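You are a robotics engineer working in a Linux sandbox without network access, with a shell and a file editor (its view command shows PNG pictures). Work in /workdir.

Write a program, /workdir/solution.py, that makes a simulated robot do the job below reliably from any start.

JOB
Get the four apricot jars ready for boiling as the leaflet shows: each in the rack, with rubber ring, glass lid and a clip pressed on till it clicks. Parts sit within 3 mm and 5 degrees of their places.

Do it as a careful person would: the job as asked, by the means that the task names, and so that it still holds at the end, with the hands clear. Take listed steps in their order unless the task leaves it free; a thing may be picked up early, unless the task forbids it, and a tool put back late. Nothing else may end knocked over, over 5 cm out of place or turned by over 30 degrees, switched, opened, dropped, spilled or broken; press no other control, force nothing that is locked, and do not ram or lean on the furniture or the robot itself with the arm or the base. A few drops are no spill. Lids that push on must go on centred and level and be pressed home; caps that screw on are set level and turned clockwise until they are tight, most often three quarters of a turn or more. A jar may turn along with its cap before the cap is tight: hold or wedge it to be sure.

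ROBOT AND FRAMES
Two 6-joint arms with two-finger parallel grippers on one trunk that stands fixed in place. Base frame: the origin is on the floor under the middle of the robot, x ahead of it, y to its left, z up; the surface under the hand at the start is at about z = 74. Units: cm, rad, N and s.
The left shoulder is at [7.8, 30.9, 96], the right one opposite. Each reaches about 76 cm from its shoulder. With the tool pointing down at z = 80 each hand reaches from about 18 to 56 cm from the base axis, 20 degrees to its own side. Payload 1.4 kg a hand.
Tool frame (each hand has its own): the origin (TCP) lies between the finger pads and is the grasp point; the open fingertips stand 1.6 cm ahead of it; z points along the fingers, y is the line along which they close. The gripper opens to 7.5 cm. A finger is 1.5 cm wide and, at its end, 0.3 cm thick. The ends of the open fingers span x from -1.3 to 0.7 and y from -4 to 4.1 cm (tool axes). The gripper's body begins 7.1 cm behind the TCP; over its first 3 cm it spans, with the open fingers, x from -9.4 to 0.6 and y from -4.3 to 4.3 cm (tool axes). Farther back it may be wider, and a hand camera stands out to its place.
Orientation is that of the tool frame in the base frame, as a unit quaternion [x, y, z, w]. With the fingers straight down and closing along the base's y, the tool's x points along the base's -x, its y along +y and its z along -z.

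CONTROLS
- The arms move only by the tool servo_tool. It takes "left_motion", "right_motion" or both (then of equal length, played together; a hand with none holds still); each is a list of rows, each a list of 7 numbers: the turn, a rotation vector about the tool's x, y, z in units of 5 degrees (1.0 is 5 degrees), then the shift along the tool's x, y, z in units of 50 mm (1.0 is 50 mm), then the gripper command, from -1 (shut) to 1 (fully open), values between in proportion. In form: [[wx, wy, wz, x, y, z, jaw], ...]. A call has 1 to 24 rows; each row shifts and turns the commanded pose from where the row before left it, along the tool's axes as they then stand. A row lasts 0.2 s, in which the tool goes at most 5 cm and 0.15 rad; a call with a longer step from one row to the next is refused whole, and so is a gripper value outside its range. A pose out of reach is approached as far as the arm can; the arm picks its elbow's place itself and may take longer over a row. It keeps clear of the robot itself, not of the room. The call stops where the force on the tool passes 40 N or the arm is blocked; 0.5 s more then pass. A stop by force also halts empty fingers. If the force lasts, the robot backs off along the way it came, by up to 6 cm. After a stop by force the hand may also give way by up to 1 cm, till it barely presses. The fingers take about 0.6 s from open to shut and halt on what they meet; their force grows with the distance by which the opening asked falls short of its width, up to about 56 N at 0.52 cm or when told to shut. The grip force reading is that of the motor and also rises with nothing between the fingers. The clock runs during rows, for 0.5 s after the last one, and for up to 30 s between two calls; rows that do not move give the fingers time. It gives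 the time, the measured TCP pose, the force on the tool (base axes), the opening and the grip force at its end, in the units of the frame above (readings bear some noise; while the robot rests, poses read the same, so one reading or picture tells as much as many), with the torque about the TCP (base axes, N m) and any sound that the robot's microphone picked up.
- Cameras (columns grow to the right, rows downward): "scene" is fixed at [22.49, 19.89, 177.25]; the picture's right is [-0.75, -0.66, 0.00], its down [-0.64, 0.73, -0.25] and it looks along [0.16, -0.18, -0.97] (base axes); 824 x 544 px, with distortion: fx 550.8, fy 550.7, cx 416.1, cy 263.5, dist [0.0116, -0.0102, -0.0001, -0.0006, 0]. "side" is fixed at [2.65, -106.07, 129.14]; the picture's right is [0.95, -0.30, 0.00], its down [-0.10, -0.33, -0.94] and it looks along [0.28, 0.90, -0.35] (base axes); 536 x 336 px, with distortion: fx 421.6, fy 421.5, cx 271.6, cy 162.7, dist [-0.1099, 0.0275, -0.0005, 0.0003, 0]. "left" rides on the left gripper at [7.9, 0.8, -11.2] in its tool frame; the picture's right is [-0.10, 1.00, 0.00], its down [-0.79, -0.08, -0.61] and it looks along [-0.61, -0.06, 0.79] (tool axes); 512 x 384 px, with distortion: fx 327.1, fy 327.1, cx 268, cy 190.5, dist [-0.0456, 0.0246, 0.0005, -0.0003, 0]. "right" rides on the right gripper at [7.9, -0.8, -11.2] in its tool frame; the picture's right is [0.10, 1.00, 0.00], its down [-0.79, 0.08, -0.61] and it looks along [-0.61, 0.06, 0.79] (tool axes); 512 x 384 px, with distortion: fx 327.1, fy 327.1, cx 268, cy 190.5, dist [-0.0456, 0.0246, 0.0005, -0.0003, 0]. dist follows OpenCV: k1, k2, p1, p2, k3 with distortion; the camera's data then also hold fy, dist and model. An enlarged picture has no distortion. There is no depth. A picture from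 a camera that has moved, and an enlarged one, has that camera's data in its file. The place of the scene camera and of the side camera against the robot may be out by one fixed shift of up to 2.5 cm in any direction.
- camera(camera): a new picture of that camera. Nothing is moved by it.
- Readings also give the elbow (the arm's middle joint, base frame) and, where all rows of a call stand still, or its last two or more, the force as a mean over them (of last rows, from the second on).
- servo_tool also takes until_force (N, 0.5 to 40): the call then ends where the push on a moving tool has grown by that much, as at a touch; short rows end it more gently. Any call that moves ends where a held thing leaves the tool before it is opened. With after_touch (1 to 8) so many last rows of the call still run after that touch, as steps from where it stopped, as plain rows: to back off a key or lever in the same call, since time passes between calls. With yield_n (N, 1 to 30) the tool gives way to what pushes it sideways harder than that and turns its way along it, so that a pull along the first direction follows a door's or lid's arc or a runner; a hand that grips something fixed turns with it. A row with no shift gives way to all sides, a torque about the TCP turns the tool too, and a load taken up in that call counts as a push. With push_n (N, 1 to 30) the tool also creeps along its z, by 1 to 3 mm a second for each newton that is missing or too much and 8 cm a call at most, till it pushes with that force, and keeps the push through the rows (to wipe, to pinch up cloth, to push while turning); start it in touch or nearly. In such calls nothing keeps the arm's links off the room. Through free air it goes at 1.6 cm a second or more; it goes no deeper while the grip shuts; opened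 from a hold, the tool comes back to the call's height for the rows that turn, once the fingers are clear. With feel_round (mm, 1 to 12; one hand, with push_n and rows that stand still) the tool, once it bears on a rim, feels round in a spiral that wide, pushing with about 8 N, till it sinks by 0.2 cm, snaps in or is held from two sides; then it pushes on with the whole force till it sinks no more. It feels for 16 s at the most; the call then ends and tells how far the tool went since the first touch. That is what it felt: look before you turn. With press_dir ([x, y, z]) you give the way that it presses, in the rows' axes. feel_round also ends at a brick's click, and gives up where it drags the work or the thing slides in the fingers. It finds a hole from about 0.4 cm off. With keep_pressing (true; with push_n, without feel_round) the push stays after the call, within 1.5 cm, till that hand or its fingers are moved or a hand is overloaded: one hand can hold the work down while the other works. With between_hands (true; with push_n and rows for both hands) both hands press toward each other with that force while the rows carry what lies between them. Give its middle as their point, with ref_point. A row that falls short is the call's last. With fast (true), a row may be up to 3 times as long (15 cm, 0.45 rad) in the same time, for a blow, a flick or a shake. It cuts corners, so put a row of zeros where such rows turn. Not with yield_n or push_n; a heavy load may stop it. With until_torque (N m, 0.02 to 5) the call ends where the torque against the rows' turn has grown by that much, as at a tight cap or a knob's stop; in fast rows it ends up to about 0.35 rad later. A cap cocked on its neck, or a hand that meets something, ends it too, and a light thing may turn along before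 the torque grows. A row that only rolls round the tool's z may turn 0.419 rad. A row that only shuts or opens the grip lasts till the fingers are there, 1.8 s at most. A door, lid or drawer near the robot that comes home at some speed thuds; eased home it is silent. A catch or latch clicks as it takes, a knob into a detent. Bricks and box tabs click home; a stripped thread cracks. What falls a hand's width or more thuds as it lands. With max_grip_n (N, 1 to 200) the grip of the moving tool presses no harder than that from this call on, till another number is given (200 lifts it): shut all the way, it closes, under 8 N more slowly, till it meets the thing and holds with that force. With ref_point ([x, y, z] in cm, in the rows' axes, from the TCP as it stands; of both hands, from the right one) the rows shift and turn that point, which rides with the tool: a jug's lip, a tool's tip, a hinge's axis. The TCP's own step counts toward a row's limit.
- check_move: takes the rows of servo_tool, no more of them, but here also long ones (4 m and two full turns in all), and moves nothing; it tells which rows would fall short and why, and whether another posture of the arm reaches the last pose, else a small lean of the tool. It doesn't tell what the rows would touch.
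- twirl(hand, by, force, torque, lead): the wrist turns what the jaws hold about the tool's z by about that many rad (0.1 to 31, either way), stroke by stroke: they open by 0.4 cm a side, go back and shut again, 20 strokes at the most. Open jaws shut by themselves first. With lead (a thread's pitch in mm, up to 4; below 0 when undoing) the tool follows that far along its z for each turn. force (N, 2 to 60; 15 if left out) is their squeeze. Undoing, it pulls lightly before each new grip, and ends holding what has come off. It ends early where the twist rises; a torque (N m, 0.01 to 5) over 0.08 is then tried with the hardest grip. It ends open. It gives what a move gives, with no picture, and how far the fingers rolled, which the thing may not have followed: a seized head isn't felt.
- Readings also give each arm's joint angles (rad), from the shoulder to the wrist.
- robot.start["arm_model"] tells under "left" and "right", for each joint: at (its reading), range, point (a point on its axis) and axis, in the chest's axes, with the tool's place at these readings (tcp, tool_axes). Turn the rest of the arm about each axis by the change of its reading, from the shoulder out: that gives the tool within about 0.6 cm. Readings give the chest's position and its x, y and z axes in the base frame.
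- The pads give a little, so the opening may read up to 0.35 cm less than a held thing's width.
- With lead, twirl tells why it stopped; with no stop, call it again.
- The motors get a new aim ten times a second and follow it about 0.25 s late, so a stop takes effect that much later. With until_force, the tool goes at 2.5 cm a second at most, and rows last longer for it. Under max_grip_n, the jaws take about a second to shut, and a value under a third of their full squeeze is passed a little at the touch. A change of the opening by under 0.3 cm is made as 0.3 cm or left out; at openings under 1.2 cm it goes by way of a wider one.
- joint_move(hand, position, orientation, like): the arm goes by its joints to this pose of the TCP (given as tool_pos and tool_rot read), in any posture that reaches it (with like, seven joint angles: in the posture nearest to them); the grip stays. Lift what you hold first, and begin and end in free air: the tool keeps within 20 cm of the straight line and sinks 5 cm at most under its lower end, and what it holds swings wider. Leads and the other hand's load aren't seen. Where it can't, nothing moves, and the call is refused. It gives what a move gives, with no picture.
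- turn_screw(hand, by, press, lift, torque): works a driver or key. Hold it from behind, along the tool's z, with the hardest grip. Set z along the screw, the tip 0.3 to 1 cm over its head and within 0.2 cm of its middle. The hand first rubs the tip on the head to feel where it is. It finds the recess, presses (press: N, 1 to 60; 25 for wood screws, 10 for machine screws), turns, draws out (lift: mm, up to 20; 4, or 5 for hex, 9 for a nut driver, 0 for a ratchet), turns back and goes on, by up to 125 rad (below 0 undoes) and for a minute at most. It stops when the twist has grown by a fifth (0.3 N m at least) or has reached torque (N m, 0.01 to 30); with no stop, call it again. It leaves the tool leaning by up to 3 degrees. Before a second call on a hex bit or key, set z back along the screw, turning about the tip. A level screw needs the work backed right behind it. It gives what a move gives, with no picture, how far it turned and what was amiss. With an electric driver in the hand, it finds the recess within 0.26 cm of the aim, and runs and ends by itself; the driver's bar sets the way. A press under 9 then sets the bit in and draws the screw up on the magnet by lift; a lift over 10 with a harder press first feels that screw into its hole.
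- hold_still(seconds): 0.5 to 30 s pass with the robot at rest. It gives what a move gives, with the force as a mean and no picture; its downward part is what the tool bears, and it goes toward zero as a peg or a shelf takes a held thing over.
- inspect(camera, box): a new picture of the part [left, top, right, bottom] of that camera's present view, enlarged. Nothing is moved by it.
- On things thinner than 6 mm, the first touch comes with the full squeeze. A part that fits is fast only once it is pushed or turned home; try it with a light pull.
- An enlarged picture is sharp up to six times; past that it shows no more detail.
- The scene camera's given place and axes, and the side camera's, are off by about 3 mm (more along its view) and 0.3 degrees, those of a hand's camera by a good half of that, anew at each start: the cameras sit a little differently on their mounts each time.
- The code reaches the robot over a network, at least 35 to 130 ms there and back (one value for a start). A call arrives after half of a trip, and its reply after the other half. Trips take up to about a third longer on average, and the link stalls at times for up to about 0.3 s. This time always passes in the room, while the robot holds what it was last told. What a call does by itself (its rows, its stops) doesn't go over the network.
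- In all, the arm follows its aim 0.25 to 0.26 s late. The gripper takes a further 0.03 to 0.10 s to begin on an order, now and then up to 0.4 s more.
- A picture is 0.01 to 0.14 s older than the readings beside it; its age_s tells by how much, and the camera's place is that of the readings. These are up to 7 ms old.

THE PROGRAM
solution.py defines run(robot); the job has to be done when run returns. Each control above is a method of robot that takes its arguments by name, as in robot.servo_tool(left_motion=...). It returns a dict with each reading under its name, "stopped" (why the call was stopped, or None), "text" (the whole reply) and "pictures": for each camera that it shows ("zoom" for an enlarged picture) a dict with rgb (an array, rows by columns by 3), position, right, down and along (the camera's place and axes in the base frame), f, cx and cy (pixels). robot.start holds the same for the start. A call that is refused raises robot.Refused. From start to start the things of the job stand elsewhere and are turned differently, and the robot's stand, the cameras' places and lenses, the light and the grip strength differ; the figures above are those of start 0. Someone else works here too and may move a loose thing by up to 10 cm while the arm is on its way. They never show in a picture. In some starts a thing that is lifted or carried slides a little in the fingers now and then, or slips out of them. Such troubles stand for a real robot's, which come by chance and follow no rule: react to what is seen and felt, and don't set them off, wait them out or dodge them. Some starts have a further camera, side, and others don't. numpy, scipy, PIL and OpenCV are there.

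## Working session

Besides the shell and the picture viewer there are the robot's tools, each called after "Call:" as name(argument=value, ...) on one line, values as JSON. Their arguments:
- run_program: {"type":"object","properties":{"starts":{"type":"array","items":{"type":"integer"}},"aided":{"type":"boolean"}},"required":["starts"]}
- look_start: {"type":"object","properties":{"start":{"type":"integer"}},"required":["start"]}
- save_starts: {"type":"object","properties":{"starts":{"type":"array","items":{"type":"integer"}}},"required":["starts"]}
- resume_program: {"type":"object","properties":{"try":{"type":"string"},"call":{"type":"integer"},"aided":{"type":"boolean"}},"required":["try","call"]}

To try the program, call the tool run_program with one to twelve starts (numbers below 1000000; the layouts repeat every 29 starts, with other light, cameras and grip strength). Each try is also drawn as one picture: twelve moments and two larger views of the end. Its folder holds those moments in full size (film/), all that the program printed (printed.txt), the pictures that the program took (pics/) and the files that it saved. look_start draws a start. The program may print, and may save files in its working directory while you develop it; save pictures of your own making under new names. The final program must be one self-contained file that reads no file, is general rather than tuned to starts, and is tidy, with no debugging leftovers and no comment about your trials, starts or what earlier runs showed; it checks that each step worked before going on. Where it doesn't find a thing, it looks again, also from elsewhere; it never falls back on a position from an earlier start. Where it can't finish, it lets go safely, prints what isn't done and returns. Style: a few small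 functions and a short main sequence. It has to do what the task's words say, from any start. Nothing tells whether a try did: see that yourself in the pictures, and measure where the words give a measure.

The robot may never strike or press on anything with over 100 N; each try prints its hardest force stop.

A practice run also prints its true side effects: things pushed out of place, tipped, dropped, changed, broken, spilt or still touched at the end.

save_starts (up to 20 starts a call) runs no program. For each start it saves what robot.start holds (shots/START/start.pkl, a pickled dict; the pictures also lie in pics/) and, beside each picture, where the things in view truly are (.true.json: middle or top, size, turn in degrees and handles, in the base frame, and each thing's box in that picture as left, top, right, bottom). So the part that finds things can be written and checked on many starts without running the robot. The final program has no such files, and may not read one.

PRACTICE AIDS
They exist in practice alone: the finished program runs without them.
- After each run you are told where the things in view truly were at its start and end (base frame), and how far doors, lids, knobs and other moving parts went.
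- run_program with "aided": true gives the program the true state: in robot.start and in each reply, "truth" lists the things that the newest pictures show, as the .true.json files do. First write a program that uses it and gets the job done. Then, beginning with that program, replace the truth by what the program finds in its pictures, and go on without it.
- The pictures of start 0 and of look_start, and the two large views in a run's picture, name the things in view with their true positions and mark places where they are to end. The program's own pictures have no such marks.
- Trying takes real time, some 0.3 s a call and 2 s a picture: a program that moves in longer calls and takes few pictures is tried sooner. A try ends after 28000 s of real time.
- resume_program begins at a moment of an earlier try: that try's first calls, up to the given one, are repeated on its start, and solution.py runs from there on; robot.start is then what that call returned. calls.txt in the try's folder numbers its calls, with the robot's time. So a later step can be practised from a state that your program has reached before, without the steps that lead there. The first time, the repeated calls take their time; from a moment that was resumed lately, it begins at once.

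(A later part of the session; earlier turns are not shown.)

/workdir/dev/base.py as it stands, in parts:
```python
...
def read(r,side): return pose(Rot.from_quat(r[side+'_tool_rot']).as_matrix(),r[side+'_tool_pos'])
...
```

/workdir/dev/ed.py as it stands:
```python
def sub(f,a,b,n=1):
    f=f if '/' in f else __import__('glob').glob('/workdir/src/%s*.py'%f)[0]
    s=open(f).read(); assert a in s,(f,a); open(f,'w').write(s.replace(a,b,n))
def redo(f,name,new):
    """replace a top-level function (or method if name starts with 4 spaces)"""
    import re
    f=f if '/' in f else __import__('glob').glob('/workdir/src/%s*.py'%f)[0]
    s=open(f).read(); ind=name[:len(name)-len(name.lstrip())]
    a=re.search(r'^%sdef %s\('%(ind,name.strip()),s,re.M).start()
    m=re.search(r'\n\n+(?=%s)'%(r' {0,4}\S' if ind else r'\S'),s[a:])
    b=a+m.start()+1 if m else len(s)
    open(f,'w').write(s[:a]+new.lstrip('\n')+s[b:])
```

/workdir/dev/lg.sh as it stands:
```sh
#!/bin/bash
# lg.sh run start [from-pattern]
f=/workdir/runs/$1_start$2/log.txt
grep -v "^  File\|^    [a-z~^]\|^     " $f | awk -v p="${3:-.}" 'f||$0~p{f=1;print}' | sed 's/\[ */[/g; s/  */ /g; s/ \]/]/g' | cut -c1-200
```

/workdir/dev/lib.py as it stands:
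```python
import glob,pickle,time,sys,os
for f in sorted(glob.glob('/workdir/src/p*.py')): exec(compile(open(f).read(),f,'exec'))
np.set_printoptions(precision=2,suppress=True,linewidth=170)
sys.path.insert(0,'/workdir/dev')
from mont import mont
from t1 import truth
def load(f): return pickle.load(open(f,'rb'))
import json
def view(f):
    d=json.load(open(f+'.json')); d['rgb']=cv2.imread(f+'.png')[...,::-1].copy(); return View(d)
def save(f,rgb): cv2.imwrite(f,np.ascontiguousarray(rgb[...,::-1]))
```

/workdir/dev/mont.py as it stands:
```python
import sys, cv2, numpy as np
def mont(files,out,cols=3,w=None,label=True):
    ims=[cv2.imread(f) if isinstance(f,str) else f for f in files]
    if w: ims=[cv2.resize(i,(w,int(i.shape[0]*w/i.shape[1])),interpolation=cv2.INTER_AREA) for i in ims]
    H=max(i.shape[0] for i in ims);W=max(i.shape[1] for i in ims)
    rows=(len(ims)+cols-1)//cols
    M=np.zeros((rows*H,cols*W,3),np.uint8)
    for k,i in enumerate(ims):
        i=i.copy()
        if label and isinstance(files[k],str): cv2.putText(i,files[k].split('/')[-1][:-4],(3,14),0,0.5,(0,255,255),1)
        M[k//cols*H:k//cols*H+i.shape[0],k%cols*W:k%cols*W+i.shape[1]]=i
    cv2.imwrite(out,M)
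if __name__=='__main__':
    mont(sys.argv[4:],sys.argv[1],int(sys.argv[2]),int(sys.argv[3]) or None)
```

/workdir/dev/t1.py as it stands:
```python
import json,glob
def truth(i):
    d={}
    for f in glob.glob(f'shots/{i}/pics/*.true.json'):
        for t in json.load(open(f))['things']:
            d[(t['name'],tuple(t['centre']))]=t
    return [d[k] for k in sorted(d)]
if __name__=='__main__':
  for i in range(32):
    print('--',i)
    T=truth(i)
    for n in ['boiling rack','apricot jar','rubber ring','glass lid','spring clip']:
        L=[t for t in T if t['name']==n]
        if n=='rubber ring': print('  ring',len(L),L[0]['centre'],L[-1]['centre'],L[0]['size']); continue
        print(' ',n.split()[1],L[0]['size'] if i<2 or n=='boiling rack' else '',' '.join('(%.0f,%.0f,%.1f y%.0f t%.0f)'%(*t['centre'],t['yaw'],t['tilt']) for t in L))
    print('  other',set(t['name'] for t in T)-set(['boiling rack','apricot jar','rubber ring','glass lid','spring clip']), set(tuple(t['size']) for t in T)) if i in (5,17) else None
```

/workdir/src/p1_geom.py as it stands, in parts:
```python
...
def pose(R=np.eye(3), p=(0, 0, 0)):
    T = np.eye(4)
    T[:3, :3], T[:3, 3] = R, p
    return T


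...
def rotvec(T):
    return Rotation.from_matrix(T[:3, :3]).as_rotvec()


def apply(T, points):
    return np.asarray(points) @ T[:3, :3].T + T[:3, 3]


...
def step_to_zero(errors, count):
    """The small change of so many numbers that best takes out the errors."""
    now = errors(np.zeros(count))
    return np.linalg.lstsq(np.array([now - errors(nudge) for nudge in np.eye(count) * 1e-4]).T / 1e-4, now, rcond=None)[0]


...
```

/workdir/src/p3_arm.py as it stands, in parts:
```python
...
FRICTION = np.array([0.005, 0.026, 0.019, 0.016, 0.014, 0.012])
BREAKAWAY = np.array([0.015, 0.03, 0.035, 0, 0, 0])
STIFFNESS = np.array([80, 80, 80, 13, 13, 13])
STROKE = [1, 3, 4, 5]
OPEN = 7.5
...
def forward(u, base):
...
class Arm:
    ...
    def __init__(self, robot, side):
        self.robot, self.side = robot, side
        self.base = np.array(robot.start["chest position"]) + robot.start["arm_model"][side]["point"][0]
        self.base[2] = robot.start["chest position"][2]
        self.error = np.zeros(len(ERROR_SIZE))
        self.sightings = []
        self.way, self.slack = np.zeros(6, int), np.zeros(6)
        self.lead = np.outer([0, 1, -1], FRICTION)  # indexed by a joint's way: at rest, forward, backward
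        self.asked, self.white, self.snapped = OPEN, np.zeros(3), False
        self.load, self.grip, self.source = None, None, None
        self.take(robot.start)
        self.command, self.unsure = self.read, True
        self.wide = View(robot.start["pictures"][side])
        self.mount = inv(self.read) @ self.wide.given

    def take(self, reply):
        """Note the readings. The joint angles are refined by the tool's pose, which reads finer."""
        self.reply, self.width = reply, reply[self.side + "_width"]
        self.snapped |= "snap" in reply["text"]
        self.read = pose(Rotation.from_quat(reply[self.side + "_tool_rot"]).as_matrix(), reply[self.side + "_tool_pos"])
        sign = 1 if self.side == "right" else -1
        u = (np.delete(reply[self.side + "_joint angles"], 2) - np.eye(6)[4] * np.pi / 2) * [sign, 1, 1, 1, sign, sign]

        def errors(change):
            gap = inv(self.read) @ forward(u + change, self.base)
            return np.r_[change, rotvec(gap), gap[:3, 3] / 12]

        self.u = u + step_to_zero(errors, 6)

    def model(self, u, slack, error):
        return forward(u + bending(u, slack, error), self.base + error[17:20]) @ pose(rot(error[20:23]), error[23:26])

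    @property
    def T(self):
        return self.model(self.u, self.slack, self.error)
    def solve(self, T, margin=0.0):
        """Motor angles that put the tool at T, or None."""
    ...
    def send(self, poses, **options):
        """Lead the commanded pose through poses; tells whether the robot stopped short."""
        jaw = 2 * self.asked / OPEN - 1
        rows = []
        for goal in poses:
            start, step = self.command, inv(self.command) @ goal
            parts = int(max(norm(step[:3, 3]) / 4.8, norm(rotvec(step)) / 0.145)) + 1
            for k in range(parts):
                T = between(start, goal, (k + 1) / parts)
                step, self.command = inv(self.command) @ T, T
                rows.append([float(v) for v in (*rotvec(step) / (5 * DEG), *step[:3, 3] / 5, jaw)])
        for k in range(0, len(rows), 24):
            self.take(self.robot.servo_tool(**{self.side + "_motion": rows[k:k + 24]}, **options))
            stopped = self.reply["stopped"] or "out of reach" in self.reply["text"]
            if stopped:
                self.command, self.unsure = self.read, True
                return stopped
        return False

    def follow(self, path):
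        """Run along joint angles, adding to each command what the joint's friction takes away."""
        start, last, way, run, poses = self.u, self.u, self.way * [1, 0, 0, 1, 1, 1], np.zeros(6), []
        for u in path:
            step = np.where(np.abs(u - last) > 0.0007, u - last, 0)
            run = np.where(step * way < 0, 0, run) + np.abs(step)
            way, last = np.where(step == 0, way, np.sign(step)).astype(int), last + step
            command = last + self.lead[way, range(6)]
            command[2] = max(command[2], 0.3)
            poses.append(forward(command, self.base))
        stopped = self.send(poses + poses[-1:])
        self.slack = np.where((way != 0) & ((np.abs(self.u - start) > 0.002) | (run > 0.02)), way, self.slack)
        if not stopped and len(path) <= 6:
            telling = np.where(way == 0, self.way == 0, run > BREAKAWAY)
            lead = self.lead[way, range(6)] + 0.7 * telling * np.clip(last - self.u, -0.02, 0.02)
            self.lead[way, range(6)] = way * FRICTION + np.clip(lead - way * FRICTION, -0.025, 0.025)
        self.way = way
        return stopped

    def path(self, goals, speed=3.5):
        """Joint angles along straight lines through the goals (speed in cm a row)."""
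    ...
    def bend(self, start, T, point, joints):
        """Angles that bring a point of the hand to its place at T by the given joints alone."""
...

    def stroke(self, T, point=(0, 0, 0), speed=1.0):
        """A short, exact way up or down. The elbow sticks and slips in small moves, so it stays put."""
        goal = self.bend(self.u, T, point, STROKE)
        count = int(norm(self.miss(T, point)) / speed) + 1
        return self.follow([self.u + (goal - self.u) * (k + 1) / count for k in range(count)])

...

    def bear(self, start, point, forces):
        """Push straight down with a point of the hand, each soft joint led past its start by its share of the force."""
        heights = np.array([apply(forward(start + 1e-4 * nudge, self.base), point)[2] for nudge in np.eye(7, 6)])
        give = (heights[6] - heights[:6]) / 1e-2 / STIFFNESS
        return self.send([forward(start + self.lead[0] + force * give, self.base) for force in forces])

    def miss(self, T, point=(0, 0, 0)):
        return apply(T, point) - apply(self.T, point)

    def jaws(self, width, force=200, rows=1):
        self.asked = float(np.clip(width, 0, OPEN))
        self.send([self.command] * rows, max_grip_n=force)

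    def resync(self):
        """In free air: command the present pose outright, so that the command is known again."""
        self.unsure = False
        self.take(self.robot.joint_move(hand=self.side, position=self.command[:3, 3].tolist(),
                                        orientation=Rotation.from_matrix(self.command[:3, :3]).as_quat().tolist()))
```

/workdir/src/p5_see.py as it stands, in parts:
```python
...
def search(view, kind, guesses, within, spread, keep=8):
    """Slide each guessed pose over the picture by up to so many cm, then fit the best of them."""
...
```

```bash
cd /workdir && cat > tmp/ez.py <<'E'
import re,glob,collections,numpy as np,sys
np.set_printoptions(precision=2,suppress=True)
for run in sys.argv[1:]:
  for f in sorted(glob.glob('/workdir/runs/%s_start*/log.txt'%run)):
    D=collections.defaultdict(list)
    for l in open(f):
        m=re.search(r'(?:see (\S+)\s+|(load) )(\S+)\s.*err \[(.*?)\]',l)
        if m: D[(m.group(1) or 'load')[:5]+' '+m.group(3)].append([float(x) for x in m.group(4).split()])
    if len(D)>3: print(f.split('/')[-2],' '.join('%s %.2f;'%(k,np.median(np.array(D[k])[:,2])) for k in sorted(D)))
E
dev/py tmp/ez.py 043; dev/lg.sh 043 19 | grep "cal left\|^ *[0-9]* rack\|fingers" | head -12; dev/lg.sh 043 19 | awk '$1>=505 && $1<=520 || $1>=588 && $1<=604'
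```

```text
043_start13 appro clip -0.20; appro jar -0.16; appro lid 0.03; appro ring -0.15; hand_ clip 0.10; insta jar 0.08; insta lid 0.04; insta ring -0.07; load clip -0.13; load jar -0.05; load lid -0.21; load ring -0.30; open_ ring -0.16; pick clip -0.19; pick lid -0.02; true_ jar -0.22; true_ lid -0.18; true_ ring -0.07;
043_start15 appro clip -0.26; appro jar -0.09; appro lid -0.00; appro ring -0.04; hand_ clip 0.06; insta jar -0.11; insta lid 0.04; insta ring -0.22; load clip -0.16; load jar 0.07; load lid -0.14; load ring -0.18; open_ ring -0.13; pick clip -0.06; pick lid 0.01; true_ jar -0.07; true_ lid -0.09; true_ ring -0.04;
043_start19 appro clip -0.31; appro jar 0.46; appro lid 0.05; appro ring 0.20; hand_ clip 0.36; insta jar 0.63; insta lid 0.30; insta ring 0.40; load clip -0.11; load jar 0.32; load lid 0.12; load ring 0.12; open_ ring 0.21; pick clip -0.26; pick lid 0.24; true_ jar 0.26; true_ lid 0.04; true_ ring 0.20;
043_start23 appro clip -0.24; appro jar -0.01; appro lid 0.09; appro ring 0.01; hand_ clip 0.26; insta jar 0.14; insta lid 0.07; insta ring 0.02; load clip 0.01; load jar 0.08; load lid 0.00; load ring -0.11; open_ ring 0.03; pick clip -0.09; pick lid 0.32; true_ jar 0.01; true_ lid 0.00; true_ ring 0.09;
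043_start4 appro clip -0.22; appro jar 0.04; appro lid -0.04; appro ring 0.12; hand_ clip 0.03; insta jar 0.10; insta lid 0.07; insta ring -0.06; load clip -0.03; load jar 0.00; load lid -0.16; load ring -0.16; open_ ring 0.10; pick clip -0.28; pick lid 0.10; true_ jar 0.00; true_ lid 0.03; true_ ring -0.02;
043_start8 appro jar -0.06; appro ring -0.17; insta jar 0.04; insta ring 0.02; load jar -0.03; load ring -0.09; open_ ring -0.18; true_ jar 0.03;
043_start9 appro clip -0.19; appro jar -0.26; appro lid 0.03; appro ring -0.10; hand_ clip 0.14; insta jar 0.05; insta lid 0.14; insta ring 0.17; load clip -0.09; load jar -0.08; load lid -0.04; load ring -0.12; open_ ring -0.21; pick clip -0.25; pick lid -0.03; true_ jar -0.04; true_ lid -0.14; true_ ring 0.11;
 7 rack [57.32 26.76 74.9] 87.8 [0.72 1.46 0.]
 24 fingers left 0.85 [-0.22 0.02 0.25]
 26 cal left [44. 29. 95.] [0.73 1.95 0.03] [0.17 3.62 4.44] fit [0.1]
 28 cal left [35. 27. 88.] [0.12 -0.13 -0.51] [-0.16 -0.05 0.06] fit [0.5 0.5]
 30 cal left [31. 12. 95.] [-0.07 0.01 -0.12] [-0.59 -0.44 -0.09] fit [1.2 1.6 1.9]
 33 cal left [36. 48. 94.] [-0.19 -0.26 -0.03] [0.23 0.4 0.09] fit [1.2 1.9 2.5 0.6]
 36 cal left [46. 8. 88.] [-0.01 0.08 -0.12] [0.09 0.1 -0.23] fit [2. 2.5 2.1 0.7 2.1]
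 38 cal left [45. 34. 88.] [-0.05 -0.14 0.08] [0.03 0.19 -0.05] fit [2.2 2.8 2.3 0.6 2.2 2.]
 40 cal left [47. 17. 88.] [-0.04 -0.03 -0.04] [0.05 0.31 0.05] fit [2.1 2.5 3. 0.9 2.2 1.9 2.3]
 43 fingers right 0.72 [-0.07 0.04 -0.11]
 728 rack [57.31 26.76 74.9] 87.8 [0.72 1.46 0.]
 825 rack [57.31 26.76 74.9] 87.9 [0.72 1.46 0.]
 505 f go n2 want [12. 40. -70. 43. 2. 7.] short [2. -3. -2. 4. -4. -0.] p [62.56 31.83 89.96] cmd [11. 18. -10. 7. 10. 15.] F [-6.1, -0.1, -2.3]
 506 f stroke n4 want [0. 70. 0. -21. -10. -3.] short [-0. 13. -29. 20. 3. 2.] p [62.49 31.95 86.33] cmd [9. 32. -10. -6. -7. -6.] F [-5.4, -0.9, -0.6]
 507 f trim n1 want [0. 0. 0. -3. 7. 2.] short [-0. -22. -7. 15. 2. 1.] p [62.5 31.93 85.04] cmd [9. -27. 12. 2. 13. 16.] F [5.8, -0.2, -0.9]
 508 f trim n1 want [0. 0. 0. -3. 2. 5.] short [-0. -1. -2. -1. -3. -2.] p [62.49 31.91 84.94] cmd [9. -7. 13. -4. 10. 13.] F [2.8, -1.1, 0.3]
 509 f trim n1 want [0. 0. 0. -3. -6. -2.] short [0. -0. 0. -3. -1. 3.] p [62.5 31.87 84.93] cmd [9. -6. 14. -6. -9. -4.] F [3.3, 1.1, 0.7]
 510 f trim n1 want [0. 0. 0. -3. -2. 3.] short [-0. 2. -5. -1. -2. 3.] p [62.46 31.9 84.91] cmd [9. -4. 9. -6. -11. 16.] F [-0.3, 0.1, -0.9]
 511 f stroke n1 want [0. 3. 0. -7. -1. 2.] short [0. -2. 1. -4. 2. 1.] p [62.5 31.93 84.68] cmd [9. 26. 11. -10. -7. 17.] F [1.7, -0.3, 3.2]
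 512 f trim n1 want [0. 0. 0. -4. 1. 1.] short [-0. 3. -1. -4. -3. 0.] p [62.5 31.95 84.79] cmd [9. -2. 9. -13. 8. 17.] F [1.2, -0.3, 0.9]
 513 f trim n1 want [0. 0. 0. -4. 2. 0.] short [-1. 2. -2. -3. 1. 1.] p [62.48 31.96 84.81] cmd [9. -3. 8. -15. 10. 18.] F [0.1, -1.0, 0.2]
 513 lowered miss [0.13 -0.04 -0.02] [-0.2 0.5 -0.1] F [0.1, -1.0, 0.2]
 515 f stroke n4 want [0. -107. 0. 40. -0. -0.] short [1. -0. 16. 7. -1. -0.] p [62.87 31.93 90.8] cmd [10. -41. 24. 12. 9. 17.] F [5.7, 0.2, 0.8]
 516 f travel n2 want [5. -123. 221. -98. 2. 5.] short [3. 3. 10. -17. 1. 1.] p [60.77 32.02 91.18] cmd [12. -38. 29. -32. 11. 18.] F [6.0, -0.7, 0.4]
 517 see install lid s0.47 d [-0.43 0.09 0.48] r2 tilt 0.9 err [0.11 0.31 0.61] T 0 
 517 ASKEW lid
 517 PLAN lid 2 left [62.4 32. 84.] tilt 1 yaw -0 lean 21 r9.8 to [62.5 31.6 83.3] yaw -2 lean 20 t 839 cpu 90
 519 f travel n2 want [0. -22. 40. -7. -14. -37.] short [1. 3. -11. 8. -1. -3.] p [60.09 32. 90.94] cmd [9. -37. 15. -18. -11. -8.] F [5.7, 0.4, 2.0]
 520 see approach lid s0.45 d [0.14 -0.08 0.1] r33 tilt 1.7 err [0.24 0.23 0.71] T 0 
 520 PLAN lid 2 left [62.6 31.9 84.1] tilt 2 yaw -3 lean 22 r9.9 to [62.5 31.6 83.3] yaw -2 lean 20 t 842 cpu 91
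 588 load lid #0 s0.31 (0.31) w5.74 d [-0.03 0.01 -0.14] r [2. 2. 1.] tilt 3.6 err [-0.08 0.19 0.17] T 5
 589 see true_seat ring s0.28 d [0.59 0.31 0.16] r2 tilt 2.2 err [0.59 0.09 0.21] T 0 
 589 seat d [0.59 0.31 0.16]
 590 f go n2 want [4. 35. -11. -54. -20. -34.] short [5. -8. -4. -19. 18. -2.] p [51.79 32.19 89.83] cmd [15. 22. -18. -43. 3. -7.] F [-3.5, -0.6, 0.0]
 591 f stroke n4 want [0. 131. 0. -96. 7. 5.] short [2. -5. -21. 9. 4. 3.] p [51.63 32.18 85.39] cmd [11. 19. 4. -28. 15. 23.] F [-0.2, 0.3, 0.1]
 592 f trim n1 want [0. 0. 0. -40. 1. 5.] short [-1. 1. -12. -11. 0. -5.] p [51.69 32.24 85.56] cmd [9. 5. 13. -42. 14. 16.] F [0.2, 0.6, 0.1]
 593 f trim n1 want [0. 0. 0. -36. 2. -3.] short [-1. 0. -6. -0. 0. 1.] p [52.06 32.23 86.03] cmd [9. 5. 11. -39. 14. -5.] F [1.5, -0.4, 0.5]
 594 f trim n1 want [0. 0. 0. -13. 2. -0.] short [1. -0. -2. -1. 4. 1.] p [52.18 32.21 86.19] cmd [11. 5. 11. -40. 19. -4.] F [1.6, -1.1, 0.5]
 595 f trim n1 want [0. 0. 0. -5. 2. 3.] short [-1. -0. -4. 11. -2. -0.] p [52.29 32.2 86.37] cmd [9. 5. 8. -29. 16. 18.] F [1.6, 0.4, 0.4]
 596 f stroke n3 want [0. 65. 0. -42. -1. -5.] short [-1. 3. -2. 18. 3. 1.] p [52.51 32.19 84.85] cmd [9. 23. 7. -14. 1. -5.] F [-1.0, -0.1, 3.2]
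 597 f stroke n1 want [0. 3. 0. 12. 1. 3.] short [-1. 3. -0. 12. -1. -1.] p [52.5 32.24 84.82] cmd [9. 25. 8. 20. -1. 17.] F [-0.3, -0.1, 3.8]
 598 f trim n1 want [0. 0. 0. 14. 1. -5.] short [-0. 2. 1. 11. -2. -2.] p [52.49 32.24 84.86] cmd [10. 7. 8. 27. 15. -7.] F [-0.2, 0.6, 1.6]
 599 f trim n1 want [0. 0. 0. 14. 3. 2.] short [0. 0. -0. 14. 4. 0.] p [52.48 32.25 84.86] cmd [10. 5. 8. 38. 19. 18.] F [1.5, -0.1, 1.8]
 599 lowered miss [-0.22 -0.05 -0.42] [-0.7 4. -0.2] F [1.5, -0.1, 1.8]
 601 f stroke n4 want [0. -178. 0. 107. 0. 0.] short [-1. 28. 6. -19. -1. -1.] p [52.16 32.26 90.92] cmd [9. -18. 14. 15. 16. 17.] F [2.0, -1.0, -1.1]
 602 f travel n4 want [16. -224. 229. -6. 15. 7.] short [7. 17. -3. -25. 7. 1.] p [45.83 32.4 90.95] cmd [17. -15. 16. -5. 25. 19.] F [3.1, -0.9, -0.6]
 603 see install lid s0.25 d [-0.95 0.08 0.37] r20 tilt 16.3 err [-1.46 0.38 0.33] T 15 
 603 ASKEW lid
 603 PLAN lid 3 left [52.2 32.3 83.9] tilt 16 yaw 1 lean 5 r9.8 to [52.5 31.9 83.3] yaw -2 lean 20 t 968 cpu 97
```

```bash
cd /workdir && rm -rf tmp/src_043 && cp -r src tmp/src_043 && cat > tmp/e.py <<'E'
from ed import *
sub('p3','''BREAKAWAY = np.array([0.015, 0.03, 0.035, 0, 0, 0])
STIFFNESS = np.array([80, 80, 80, 13, 13, 13])
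''','''LEAD_RANGE = np.array([0.006, 0.018, 0.014, 0.022, 0.012, 0.012])
BREAKAWAY = np.array([0.015, 0.03, 0.035, 0, 0, 0])
# How far a joint may be expected from its aim when it was told to stay, and when it was told to move.
AT_REST = np.array([0.0007, 0.001, 0.003, 0.005, 0.005, 0.005])
ON_THE_MOVE = np.array([0.004, 0.008, 0.014, 0.01, 0.01, 0.01])
STIFFNESS = np.array([80, 80, 80, 13, 13, 13])
WRIST_TORQUE, JAR_WEIGHT = 1.6, 2.5
''')
sub('p3','''        self.load, self.grip, self.source = None, None, None
''','''        self.load, self.grip, self.source, self.other = None, None, None, None
''')
redo('p3','    take','''
    def take(self, reply):
        """Note the readings. The joint angles are refined by the tool's pose, which reads finer."""
        self.reply, self.width = reply, reply[self.side + "_width"]
        self.snapped |= "snap" in reply["text"]
        self.read = pose(Rotation.from_quat(reply[self.side + "_tool_rot"]).as_matrix(), reply[self.side + "_tool_pos"])
        sign = 1 if self.side == "right" else -1
        self.u = (np.delete(reply[self.side + "_joint angles"], 2) - np.eye(6)[4] * np.pi / 2) * [sign, 1, 1, 1, sign, sign]
        self.steady(self.u, 0.004)

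    def steady(self, expected, spread):
        """Weigh the pose's reading, which bears noise, against the expected joint angles, unless the two are far apart."""
        def errors(change):
            gap = inv(self.read) @ forward(self.u + change, self.base)
            return np.r_[gap[:3, 3] / 0.05, rotvec(gap) / 0.001, (self.u + change - expected) / spread]

        change = step_to_zero(errors, 6)
        self.u = self.u + change * (norm(errors(change)[:3]) < 6)
''')
sub('p3','''            if stopped:
                self.command, self.unsure = self.read, True
                return stopped
        return False
''','''            if stopped:
                self.other.take(self.reply)
                for arm in (self, self.other):
                    arm.command, arm.unsure = arm.read, True
                return stopped
        return False

    def levers(self, u, point):
        """How far (m a rad) each joint moves a point of the hand."""
        places = np.array([apply(forward(u + 1e-4 * nudge, self.base), point) for nudge in np.eye(7, 6)])
        return (places[:6] - places[6]) / 1e-2

    def led(self, u, way):
        """The command that brings the joints to u in these ways, against their friction and a jar's weight."""
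        lead = self.lead[way, range(6)]
        lead[1] *= 0.35 + norm((forward(u, self.base)[:3, 3] - self.base)[:2]) / 65
        if self.load and self.load.kind == "jar":
            lead += JAR_WEIGHT * self.levers(u, self.load.middle)[:, 2] / STIFFNESS
        lead[2] = max(lead[2], 0.3 - u[2])
        return forward(u + lead, self.base)
''')
redo('p3','    follow','''
    def follow(self, path):
        """Run along joint angles, and learn from a short, free move how far the commands have to lead."""
        start, last, way, run, poses = self.u, self.u, self.way * [1, 0, 0, 1, 1, 1], np.zeros(6), []
        for u in path:
            step = np.where(np.abs(u - last) > 0.0007, u - last, 0)
            run = np.where(step * way < 0, 0, run) + np.abs(step)
            way, last = np.where(step == 0, way, np.sign(step)).astype(int), last + step
            poses.append(self.led(last, way))
        stopped = self.send(poses + poses[-1:])
        if not stopped:
            self.steady(last, np.where(run > 0, ON_THE_MOVE, AT_REST))
        self.slack = np.where((way != 0) & ((np.abs(self.u - start) > 0.002) | (run > 0.02)), way, self.slack)
        if not self.unsure and len(path) <= 6 and last[1] - self.u[1] < 0.015:
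            telling = np.where(way == 0, self.way == 0, run > BREAKAWAY)
            lead = self.lead[way, range(6)] + 0.6 * telling * np.clip(last - self.u, -0.014, 0.014)
            self.lead[way, range(6)] = way * FRICTION + np.clip(lead - way * FRICTION, -LEAD_RANGE, LEAD_RANGE)
        self.way = way
        return stopped
''')
redo('p3','    bear','''
    def bear(self, start, point, forces):
        """Push down with a point of the hand, each soft joint led past its start by its share of the force.
        A push that is too much for the wrist is slanted along the hand."""
        levers, poses = self.levers(start, point), []
        for force in forces:
            torques = levers @ (-Z * force)
            excess = torques[3:5] - np.clip(torques[3:5], -WRIST_TORQUE, WRIST_TORQUE)
            torques -= levers[:, :2] @ np.linalg.solve(levers[3:5, :2], excess)
            poses.append(forward(start + self.lead[0] + torques / STIFFNESS, self.base))
        return self.send(poses)
''')
redo('p3','    jaws','''
    def jaws(self, width, force=200, rows=1):
        self.asked, before = float(np.clip(width, 0, OPEN)), self.u
        self.send([self.command] * rows, max_grip_n=force)
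        self.steady(before, AT_REST)
''')
sub('p3','''    def stroke(self, T, point''','''    def skew(self, T, point):
        """By how much the hand would stand askew at T after a stroke."""
        return norm(rotvec(inv(T) @ self.model(self.bend(self.u, T, point, STROKE), self.slack, self.error)))

    def stroke(self, T, point''')
redo('p3','    resync','''
    def resync(self):
        """In free air, after a stop: command the present pose outright, so that the command is known again."""
        if self.unsure:
            self.take(self.robot.joint_move(hand=self.side, position=self.read[:3, 3].tolist(),
                                            orientation=Rotation.from_matrix(self.read[:3, :3]).as_quat().tolist()))
''')
E
grep -n "resync" src/*.py dev/harness.py dev/dry.py
```

```text
src/p3_arm.py:241:    def resync(self):
src/p7_plan.py:238:        arm.resync()
src/p8_skills.py:7:        arm.resync()
dev/harness.py:141:    for arm in (room.left,room.right): arm.resync(); arm.go(PARK[arm.side])
dev/harness.py:172:    arm=Arm(robot,'left'); arm.resync()
dev/harness.py:182:    arm=Arm(robot,'left'); arm.resync(); out=[]
dev/dry.py:47:Arm.follow=follow; Arm.jaws=jaws; Arm.resync=lambda s: None; Arm.send=lambda s,*a,**k: False
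```

```bash
cd /workdir && dev/lg.sh 043 23 | grep -n "TROUBLE\|PLAN clip\|true_seat lid\|DONE lid\|seat d\|STOP\|SOUND" | awk -F: '{print $2}' | awk '$1>480' | cut -c1-130 | head -60
```

```text
 503 see true_seat lid s0.57 d [0.05 0.33 -0.04] r3 tilt 0.6 err [0.06 0.03 -0.04] T 0 
 503 seat d [0.05 0.33 -0.04]
 511 see true_seat lid s0.51 d [0.11 0.24 0.02] r1 tilt 0.5 err [0.12 -0.05 0.02] T 0 
 511 seat d [0.11 0.24 0.02]
 539 see true_seat lid s0.51 d [0.08 0.17 0.] r3 tilt 0.4 err [0.09 -0.03 0.] T 0 
 539 seat d [0.08 0.17 0.]
 546 TROUBLE/PRINT the left hand met something on its way down
 562 PLAN clip 0 left [32.1 -0.8 76.8] tilt 1 yaw -45 lean 8 r9.8 to [44.9 15.4 84.] yaw 0 lean 9 t 902 cpu 98
 581 see true_seat lid s0.55 d [0.02 0.07 0.07] r4 tilt 0.5 err [-0.07 -0.01 0.07] T 0 
 581 seat d [0.02 0.07 0.07]
 588 see true_seat lid s0.44 d [0.01 0.06 0.12] r4 tilt 0.5 err [-0.08 -0.01 0.12] T 0 
 588 seat d [0.01 0.06 0.12]
 599 SOUND heard
 602 PLAN clip 2 right [39.5 -17.3 74.7] tilt 90 yaw 58 lean 16 r4.7 t 968 cpu 99
 607 TROUBLE/PRINT a clip is not where it was seen
 617 PLAN clip 2 right [33.6 -19.8 74.7] tilt 90 yaw 62 lean 15 r4.9 t 995 cpu 103
 661 see true_seat lid s0.50 d [-0.1 -0. -0.18] r2 tilt 0.5 err [-0.01 0.13 -0.18] T 0 
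 661 seat d [-0.1 -0. -0.18]
 668 see true_seat lid s0.46 d [-0.04 -0.07 -0.08] r1 tilt 0.2 err [0.05 0.06 -0.08] T 0 
 668 seat d [-0.04 -0.07 -0.08]
 675 TROUBLE/PRINT the left hand met something on its way down
 681 STOP stopped in row 1 (left hand)
 691 PLAN clip 2 left [32.3 -1.1 76.8] tilt 1 yaw -62 lean 3 r10.1 to [44.9 25.4 84.] yaw 0 lean 3 t 1125 cpu 110
 710 see true_seat lid s0.49 d [0.02 0.02 0.12] r3 tilt 0.4 err [-0.09 0.15 0.12] T 0 
 710 seat d [0.02 0.02 0.12]
 714 see true_seat lid s0.35 d [-0.01 -0.03 0.06] r2 tilt 0.9 err [-0.11 0.09 0.06] T 0 
 714 seat d [-0.01 -0.03 0.06]
 729 SOUND heard
 732 PLAN clip 1 right [31. -11.1 75.5] tilt 90 yaw -19 lean 8 r4.3 t 1194 cpu 112
 783 see true_seat lid s0.42 d [0.23 0.01 -0.02] r1 tilt 0.5 err [0.05 0.01 -0.02] T 0 
 783 seat d [0.23 0.01 -0.02]
 789 see true_seat lid s0.42 d [0.23 0. -0.05] r4 tilt 0.7 err [0.04 0. -0.05] T 0 
 789 seat d [0.23 0. -0.05]
 799 SOUND heard
 802 PLAN clip 3 right [21.1 2.8 75.1] tilt 172 yaw 1 lean 18 r8.0 to [36.7 -8.3 75.8] yaw 45 lean 42 t 1313 cpu 115
 823 TROUBLE/PRINT the fingers missed a clip
 830 PLAN clip 3 right [21. 2.9 75.9] tilt 172 yaw 2 lean 18 r8.9 to [36.6 -8.3 75.8] yaw 60 lean 42 t 1364 cpu 118
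 834 TROUBLE/PRINT no clip can be taken
 841 PLAN clip 3 right [21. 2.9 75.8] tilt 172 yaw 2 lean 18 r8.8 to [36.7 -8.3 75.8] yaw 45 lean 42 t 1388 cpu 121
 845 TROUBLE/PRINT no clip can be taken
 852 PLAN clip 3 right [21. 2.9 75.8] tilt 172 yaw 2 lean 18 r8.9 to [36.7 -8.3 75.8] yaw 45 lean 42 t 1413 cpu 124
 868 TROUBLE/PRINT the fingers missed a clip
 875 PLAN clip 3 right [21. 2.9 75.9] tilt 172 yaw 1 lean 18 r9.9 to [36.7 -8.4 75.8] yaw 30 lean 42 t 1452 cpu 127
 896 TROUBLE/PRINT the fingers missed a clip
 903 PLAN clip 3 right [21. 3. 75.9] tilt 172 yaw 1 lean 18 r9.0 to [36.7 -8.3 75.8] yaw 45 lean 42 t 1500 cpu 130
 925 TROUBLE/PRINT the fingers missed a clip
```

```bash
cd /workdir && dev/lg.sh 043 23 | grep "DONE\|ASKEW\|PLAN lid" | cut -c1-130 | tail -12; ls runs/043_start23/film; tail -3 runs/043_start23/printed.txt; dev/py - <<'E'
from lib import *
import glob
for f in sorted(glob.glob('/workdir/runs/043_start23/dump/*.pkl'))[::6]:
    d=load(f); L=[(t['centre'],t['tilt']) for t in d['truth'] if 'lid' in t['name'] and t['centre'][2]>80]
    if L: print(f[-28:],L)
E
```

```text
 245 ASKEW ring
 304 DONE ring true off [0. 0. 3.4] tilt 0 yaw 
 342 DONE ring true off [0. 0.1 3.4] tilt 0 yaw 
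 342 PLAN lid 0 left [31.3 2.2 75.5] tilt 0 yaw -47 lean 20 r9.7 to [44.9 15.4 83.3] yaw -15 lean 20 t 554 cpu 77
 373 DONE lid true off [0. 0.1 4.2] tilt 0 yaw 
 373 PLAN lid 2 left [53.6 2.7 75.4] tilt 1 yaw -15 lean 20 r9.7 to [44.9 25.4 83.3] yaw 0 lean 20 t 602 cpu 81
 405 DONE lid true off [0. 0.1 4.2] tilt 0 yaw 
 405 PLAN lid 1 left [39.1 2.4 75.5] tilt 1 yaw -44 lean 4 r9.3 to [34.9 15.4 83.3] yaw -30 lean 3 t 650 cpu 84
 429 DONE lid true off [0.1 0.1 4.2] tilt 0 yaw 
 429 PLAN lid 3 left [23.4 2.1 76.2] tilt 1 yaw -40 lean 16 r8.5 to [34.9 25.4 83.3] yaw -15 lean 14 t 690 cpu 86
 458 ASKEW lid
 458 PLAN lid 3 left [34.9 25.8 83.4] tilt 12 yaw -0 lean 9 r9.7 to [34.9 25.4 83.3] yaw -15 lean 20 t 732 cpu 89
00_0s.png
01_41s.png
02_110s.png
03_179s.png
04_282s.png
05_431s.png
06_668s.png
07_832s.png
08_995s.png
09_1186s.png
10_1388s.png
11_1536s.png
art23/dump/0382_pick_lid.pkl [([45.0, 14.3, 83.3], 0)]
art23/dump/0420_load_lid.pkl [([45.0, 14.3, 83.3], 0), ([34.9, 13.9, 89.3], 6), ([44.9, 24.0, 83.3], 0)]
dump/0447_true_seat_ring.pkl [([34.9, 24.0, 89.2], 5), ([45.0, 14.3, 83.3], 0), ([35.2, 14.0, 83.3], 0), ([44.9, 24.0, 83.3], 0)]
rt23/dump/0484_load_clip.pkl [([35.0, 24.3, 83.3], 0), ([45.0, 14.3, 83.3], 0), ([35.2, 14.0, 83.3], 0), ([44.9, 24.0, 83.3], 0)]
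/dump/0511_true_seat_lid.pkl [([35.0, 24.3, 83.3], 0), ([45.0, 14.3, 83.3], 0), ([35.2, 14.0, 83.3], 0), ([44.9, 24.0, 83.3], 0)]
rt23/dump/0580_load_clip.pkl [([35.0, 24.3, 83.3], 0), ([45.1, 14.1, 83.3], 0), ([35.2, 14.0, 83.3], 0), ([44.9, 23.9, 83.3], 0)]
rt23/dump/0628_pick_clip.pkl [([34.9, 23.3, 83.5], 13), ([44.9, 14.1, 83.3], 0), ([35.2, 14.0, 83.3], 0), ([44.9, 23.9, 83.3], 0)]
/dump/0661_true_seat_lid.pkl [([34.9, 23.3, 83.5], 13), ([44.9, 14.1, 83.3], 0), ([35.2, 14.0, 83.3], 0), ([44.9, 23.9, 83.3], 0)]
rt23/dump/0709_load_clip.pkl [([34.9, 23.3, 83.5], 13), ([44.9, 14.1, 83.3], 0), ([35.2, 14.0, 83.3], 0), ([45.1, 23.9, 83.3], 0)]
rt23/dump/0753_load_clip.pkl [([34.9, 23.3, 83.5], 13), ([44.9, 14.1, 83.3], 0), ([35.2, 14.0, 83.3], 0), ([44.9, 24.2, 83.3], 0)]
rt23/dump/0788_load_clip.pkl [([34.9, 23.3, 83.5], 13), ([44.9, 14.1, 83.3], 0), ([35.2, 14.0, 83.3], 0), ([44.9, 24.2, 83.3], 0)]
/dump/0856_approach_clip.pkl [([34.9, 23.3, 83.5], 13), ([44.9, 14.1, 83.3], 0), ([35.2, 14.1, 83.3], 0), ([44.9, 24.2, 83.3], 0)]
```

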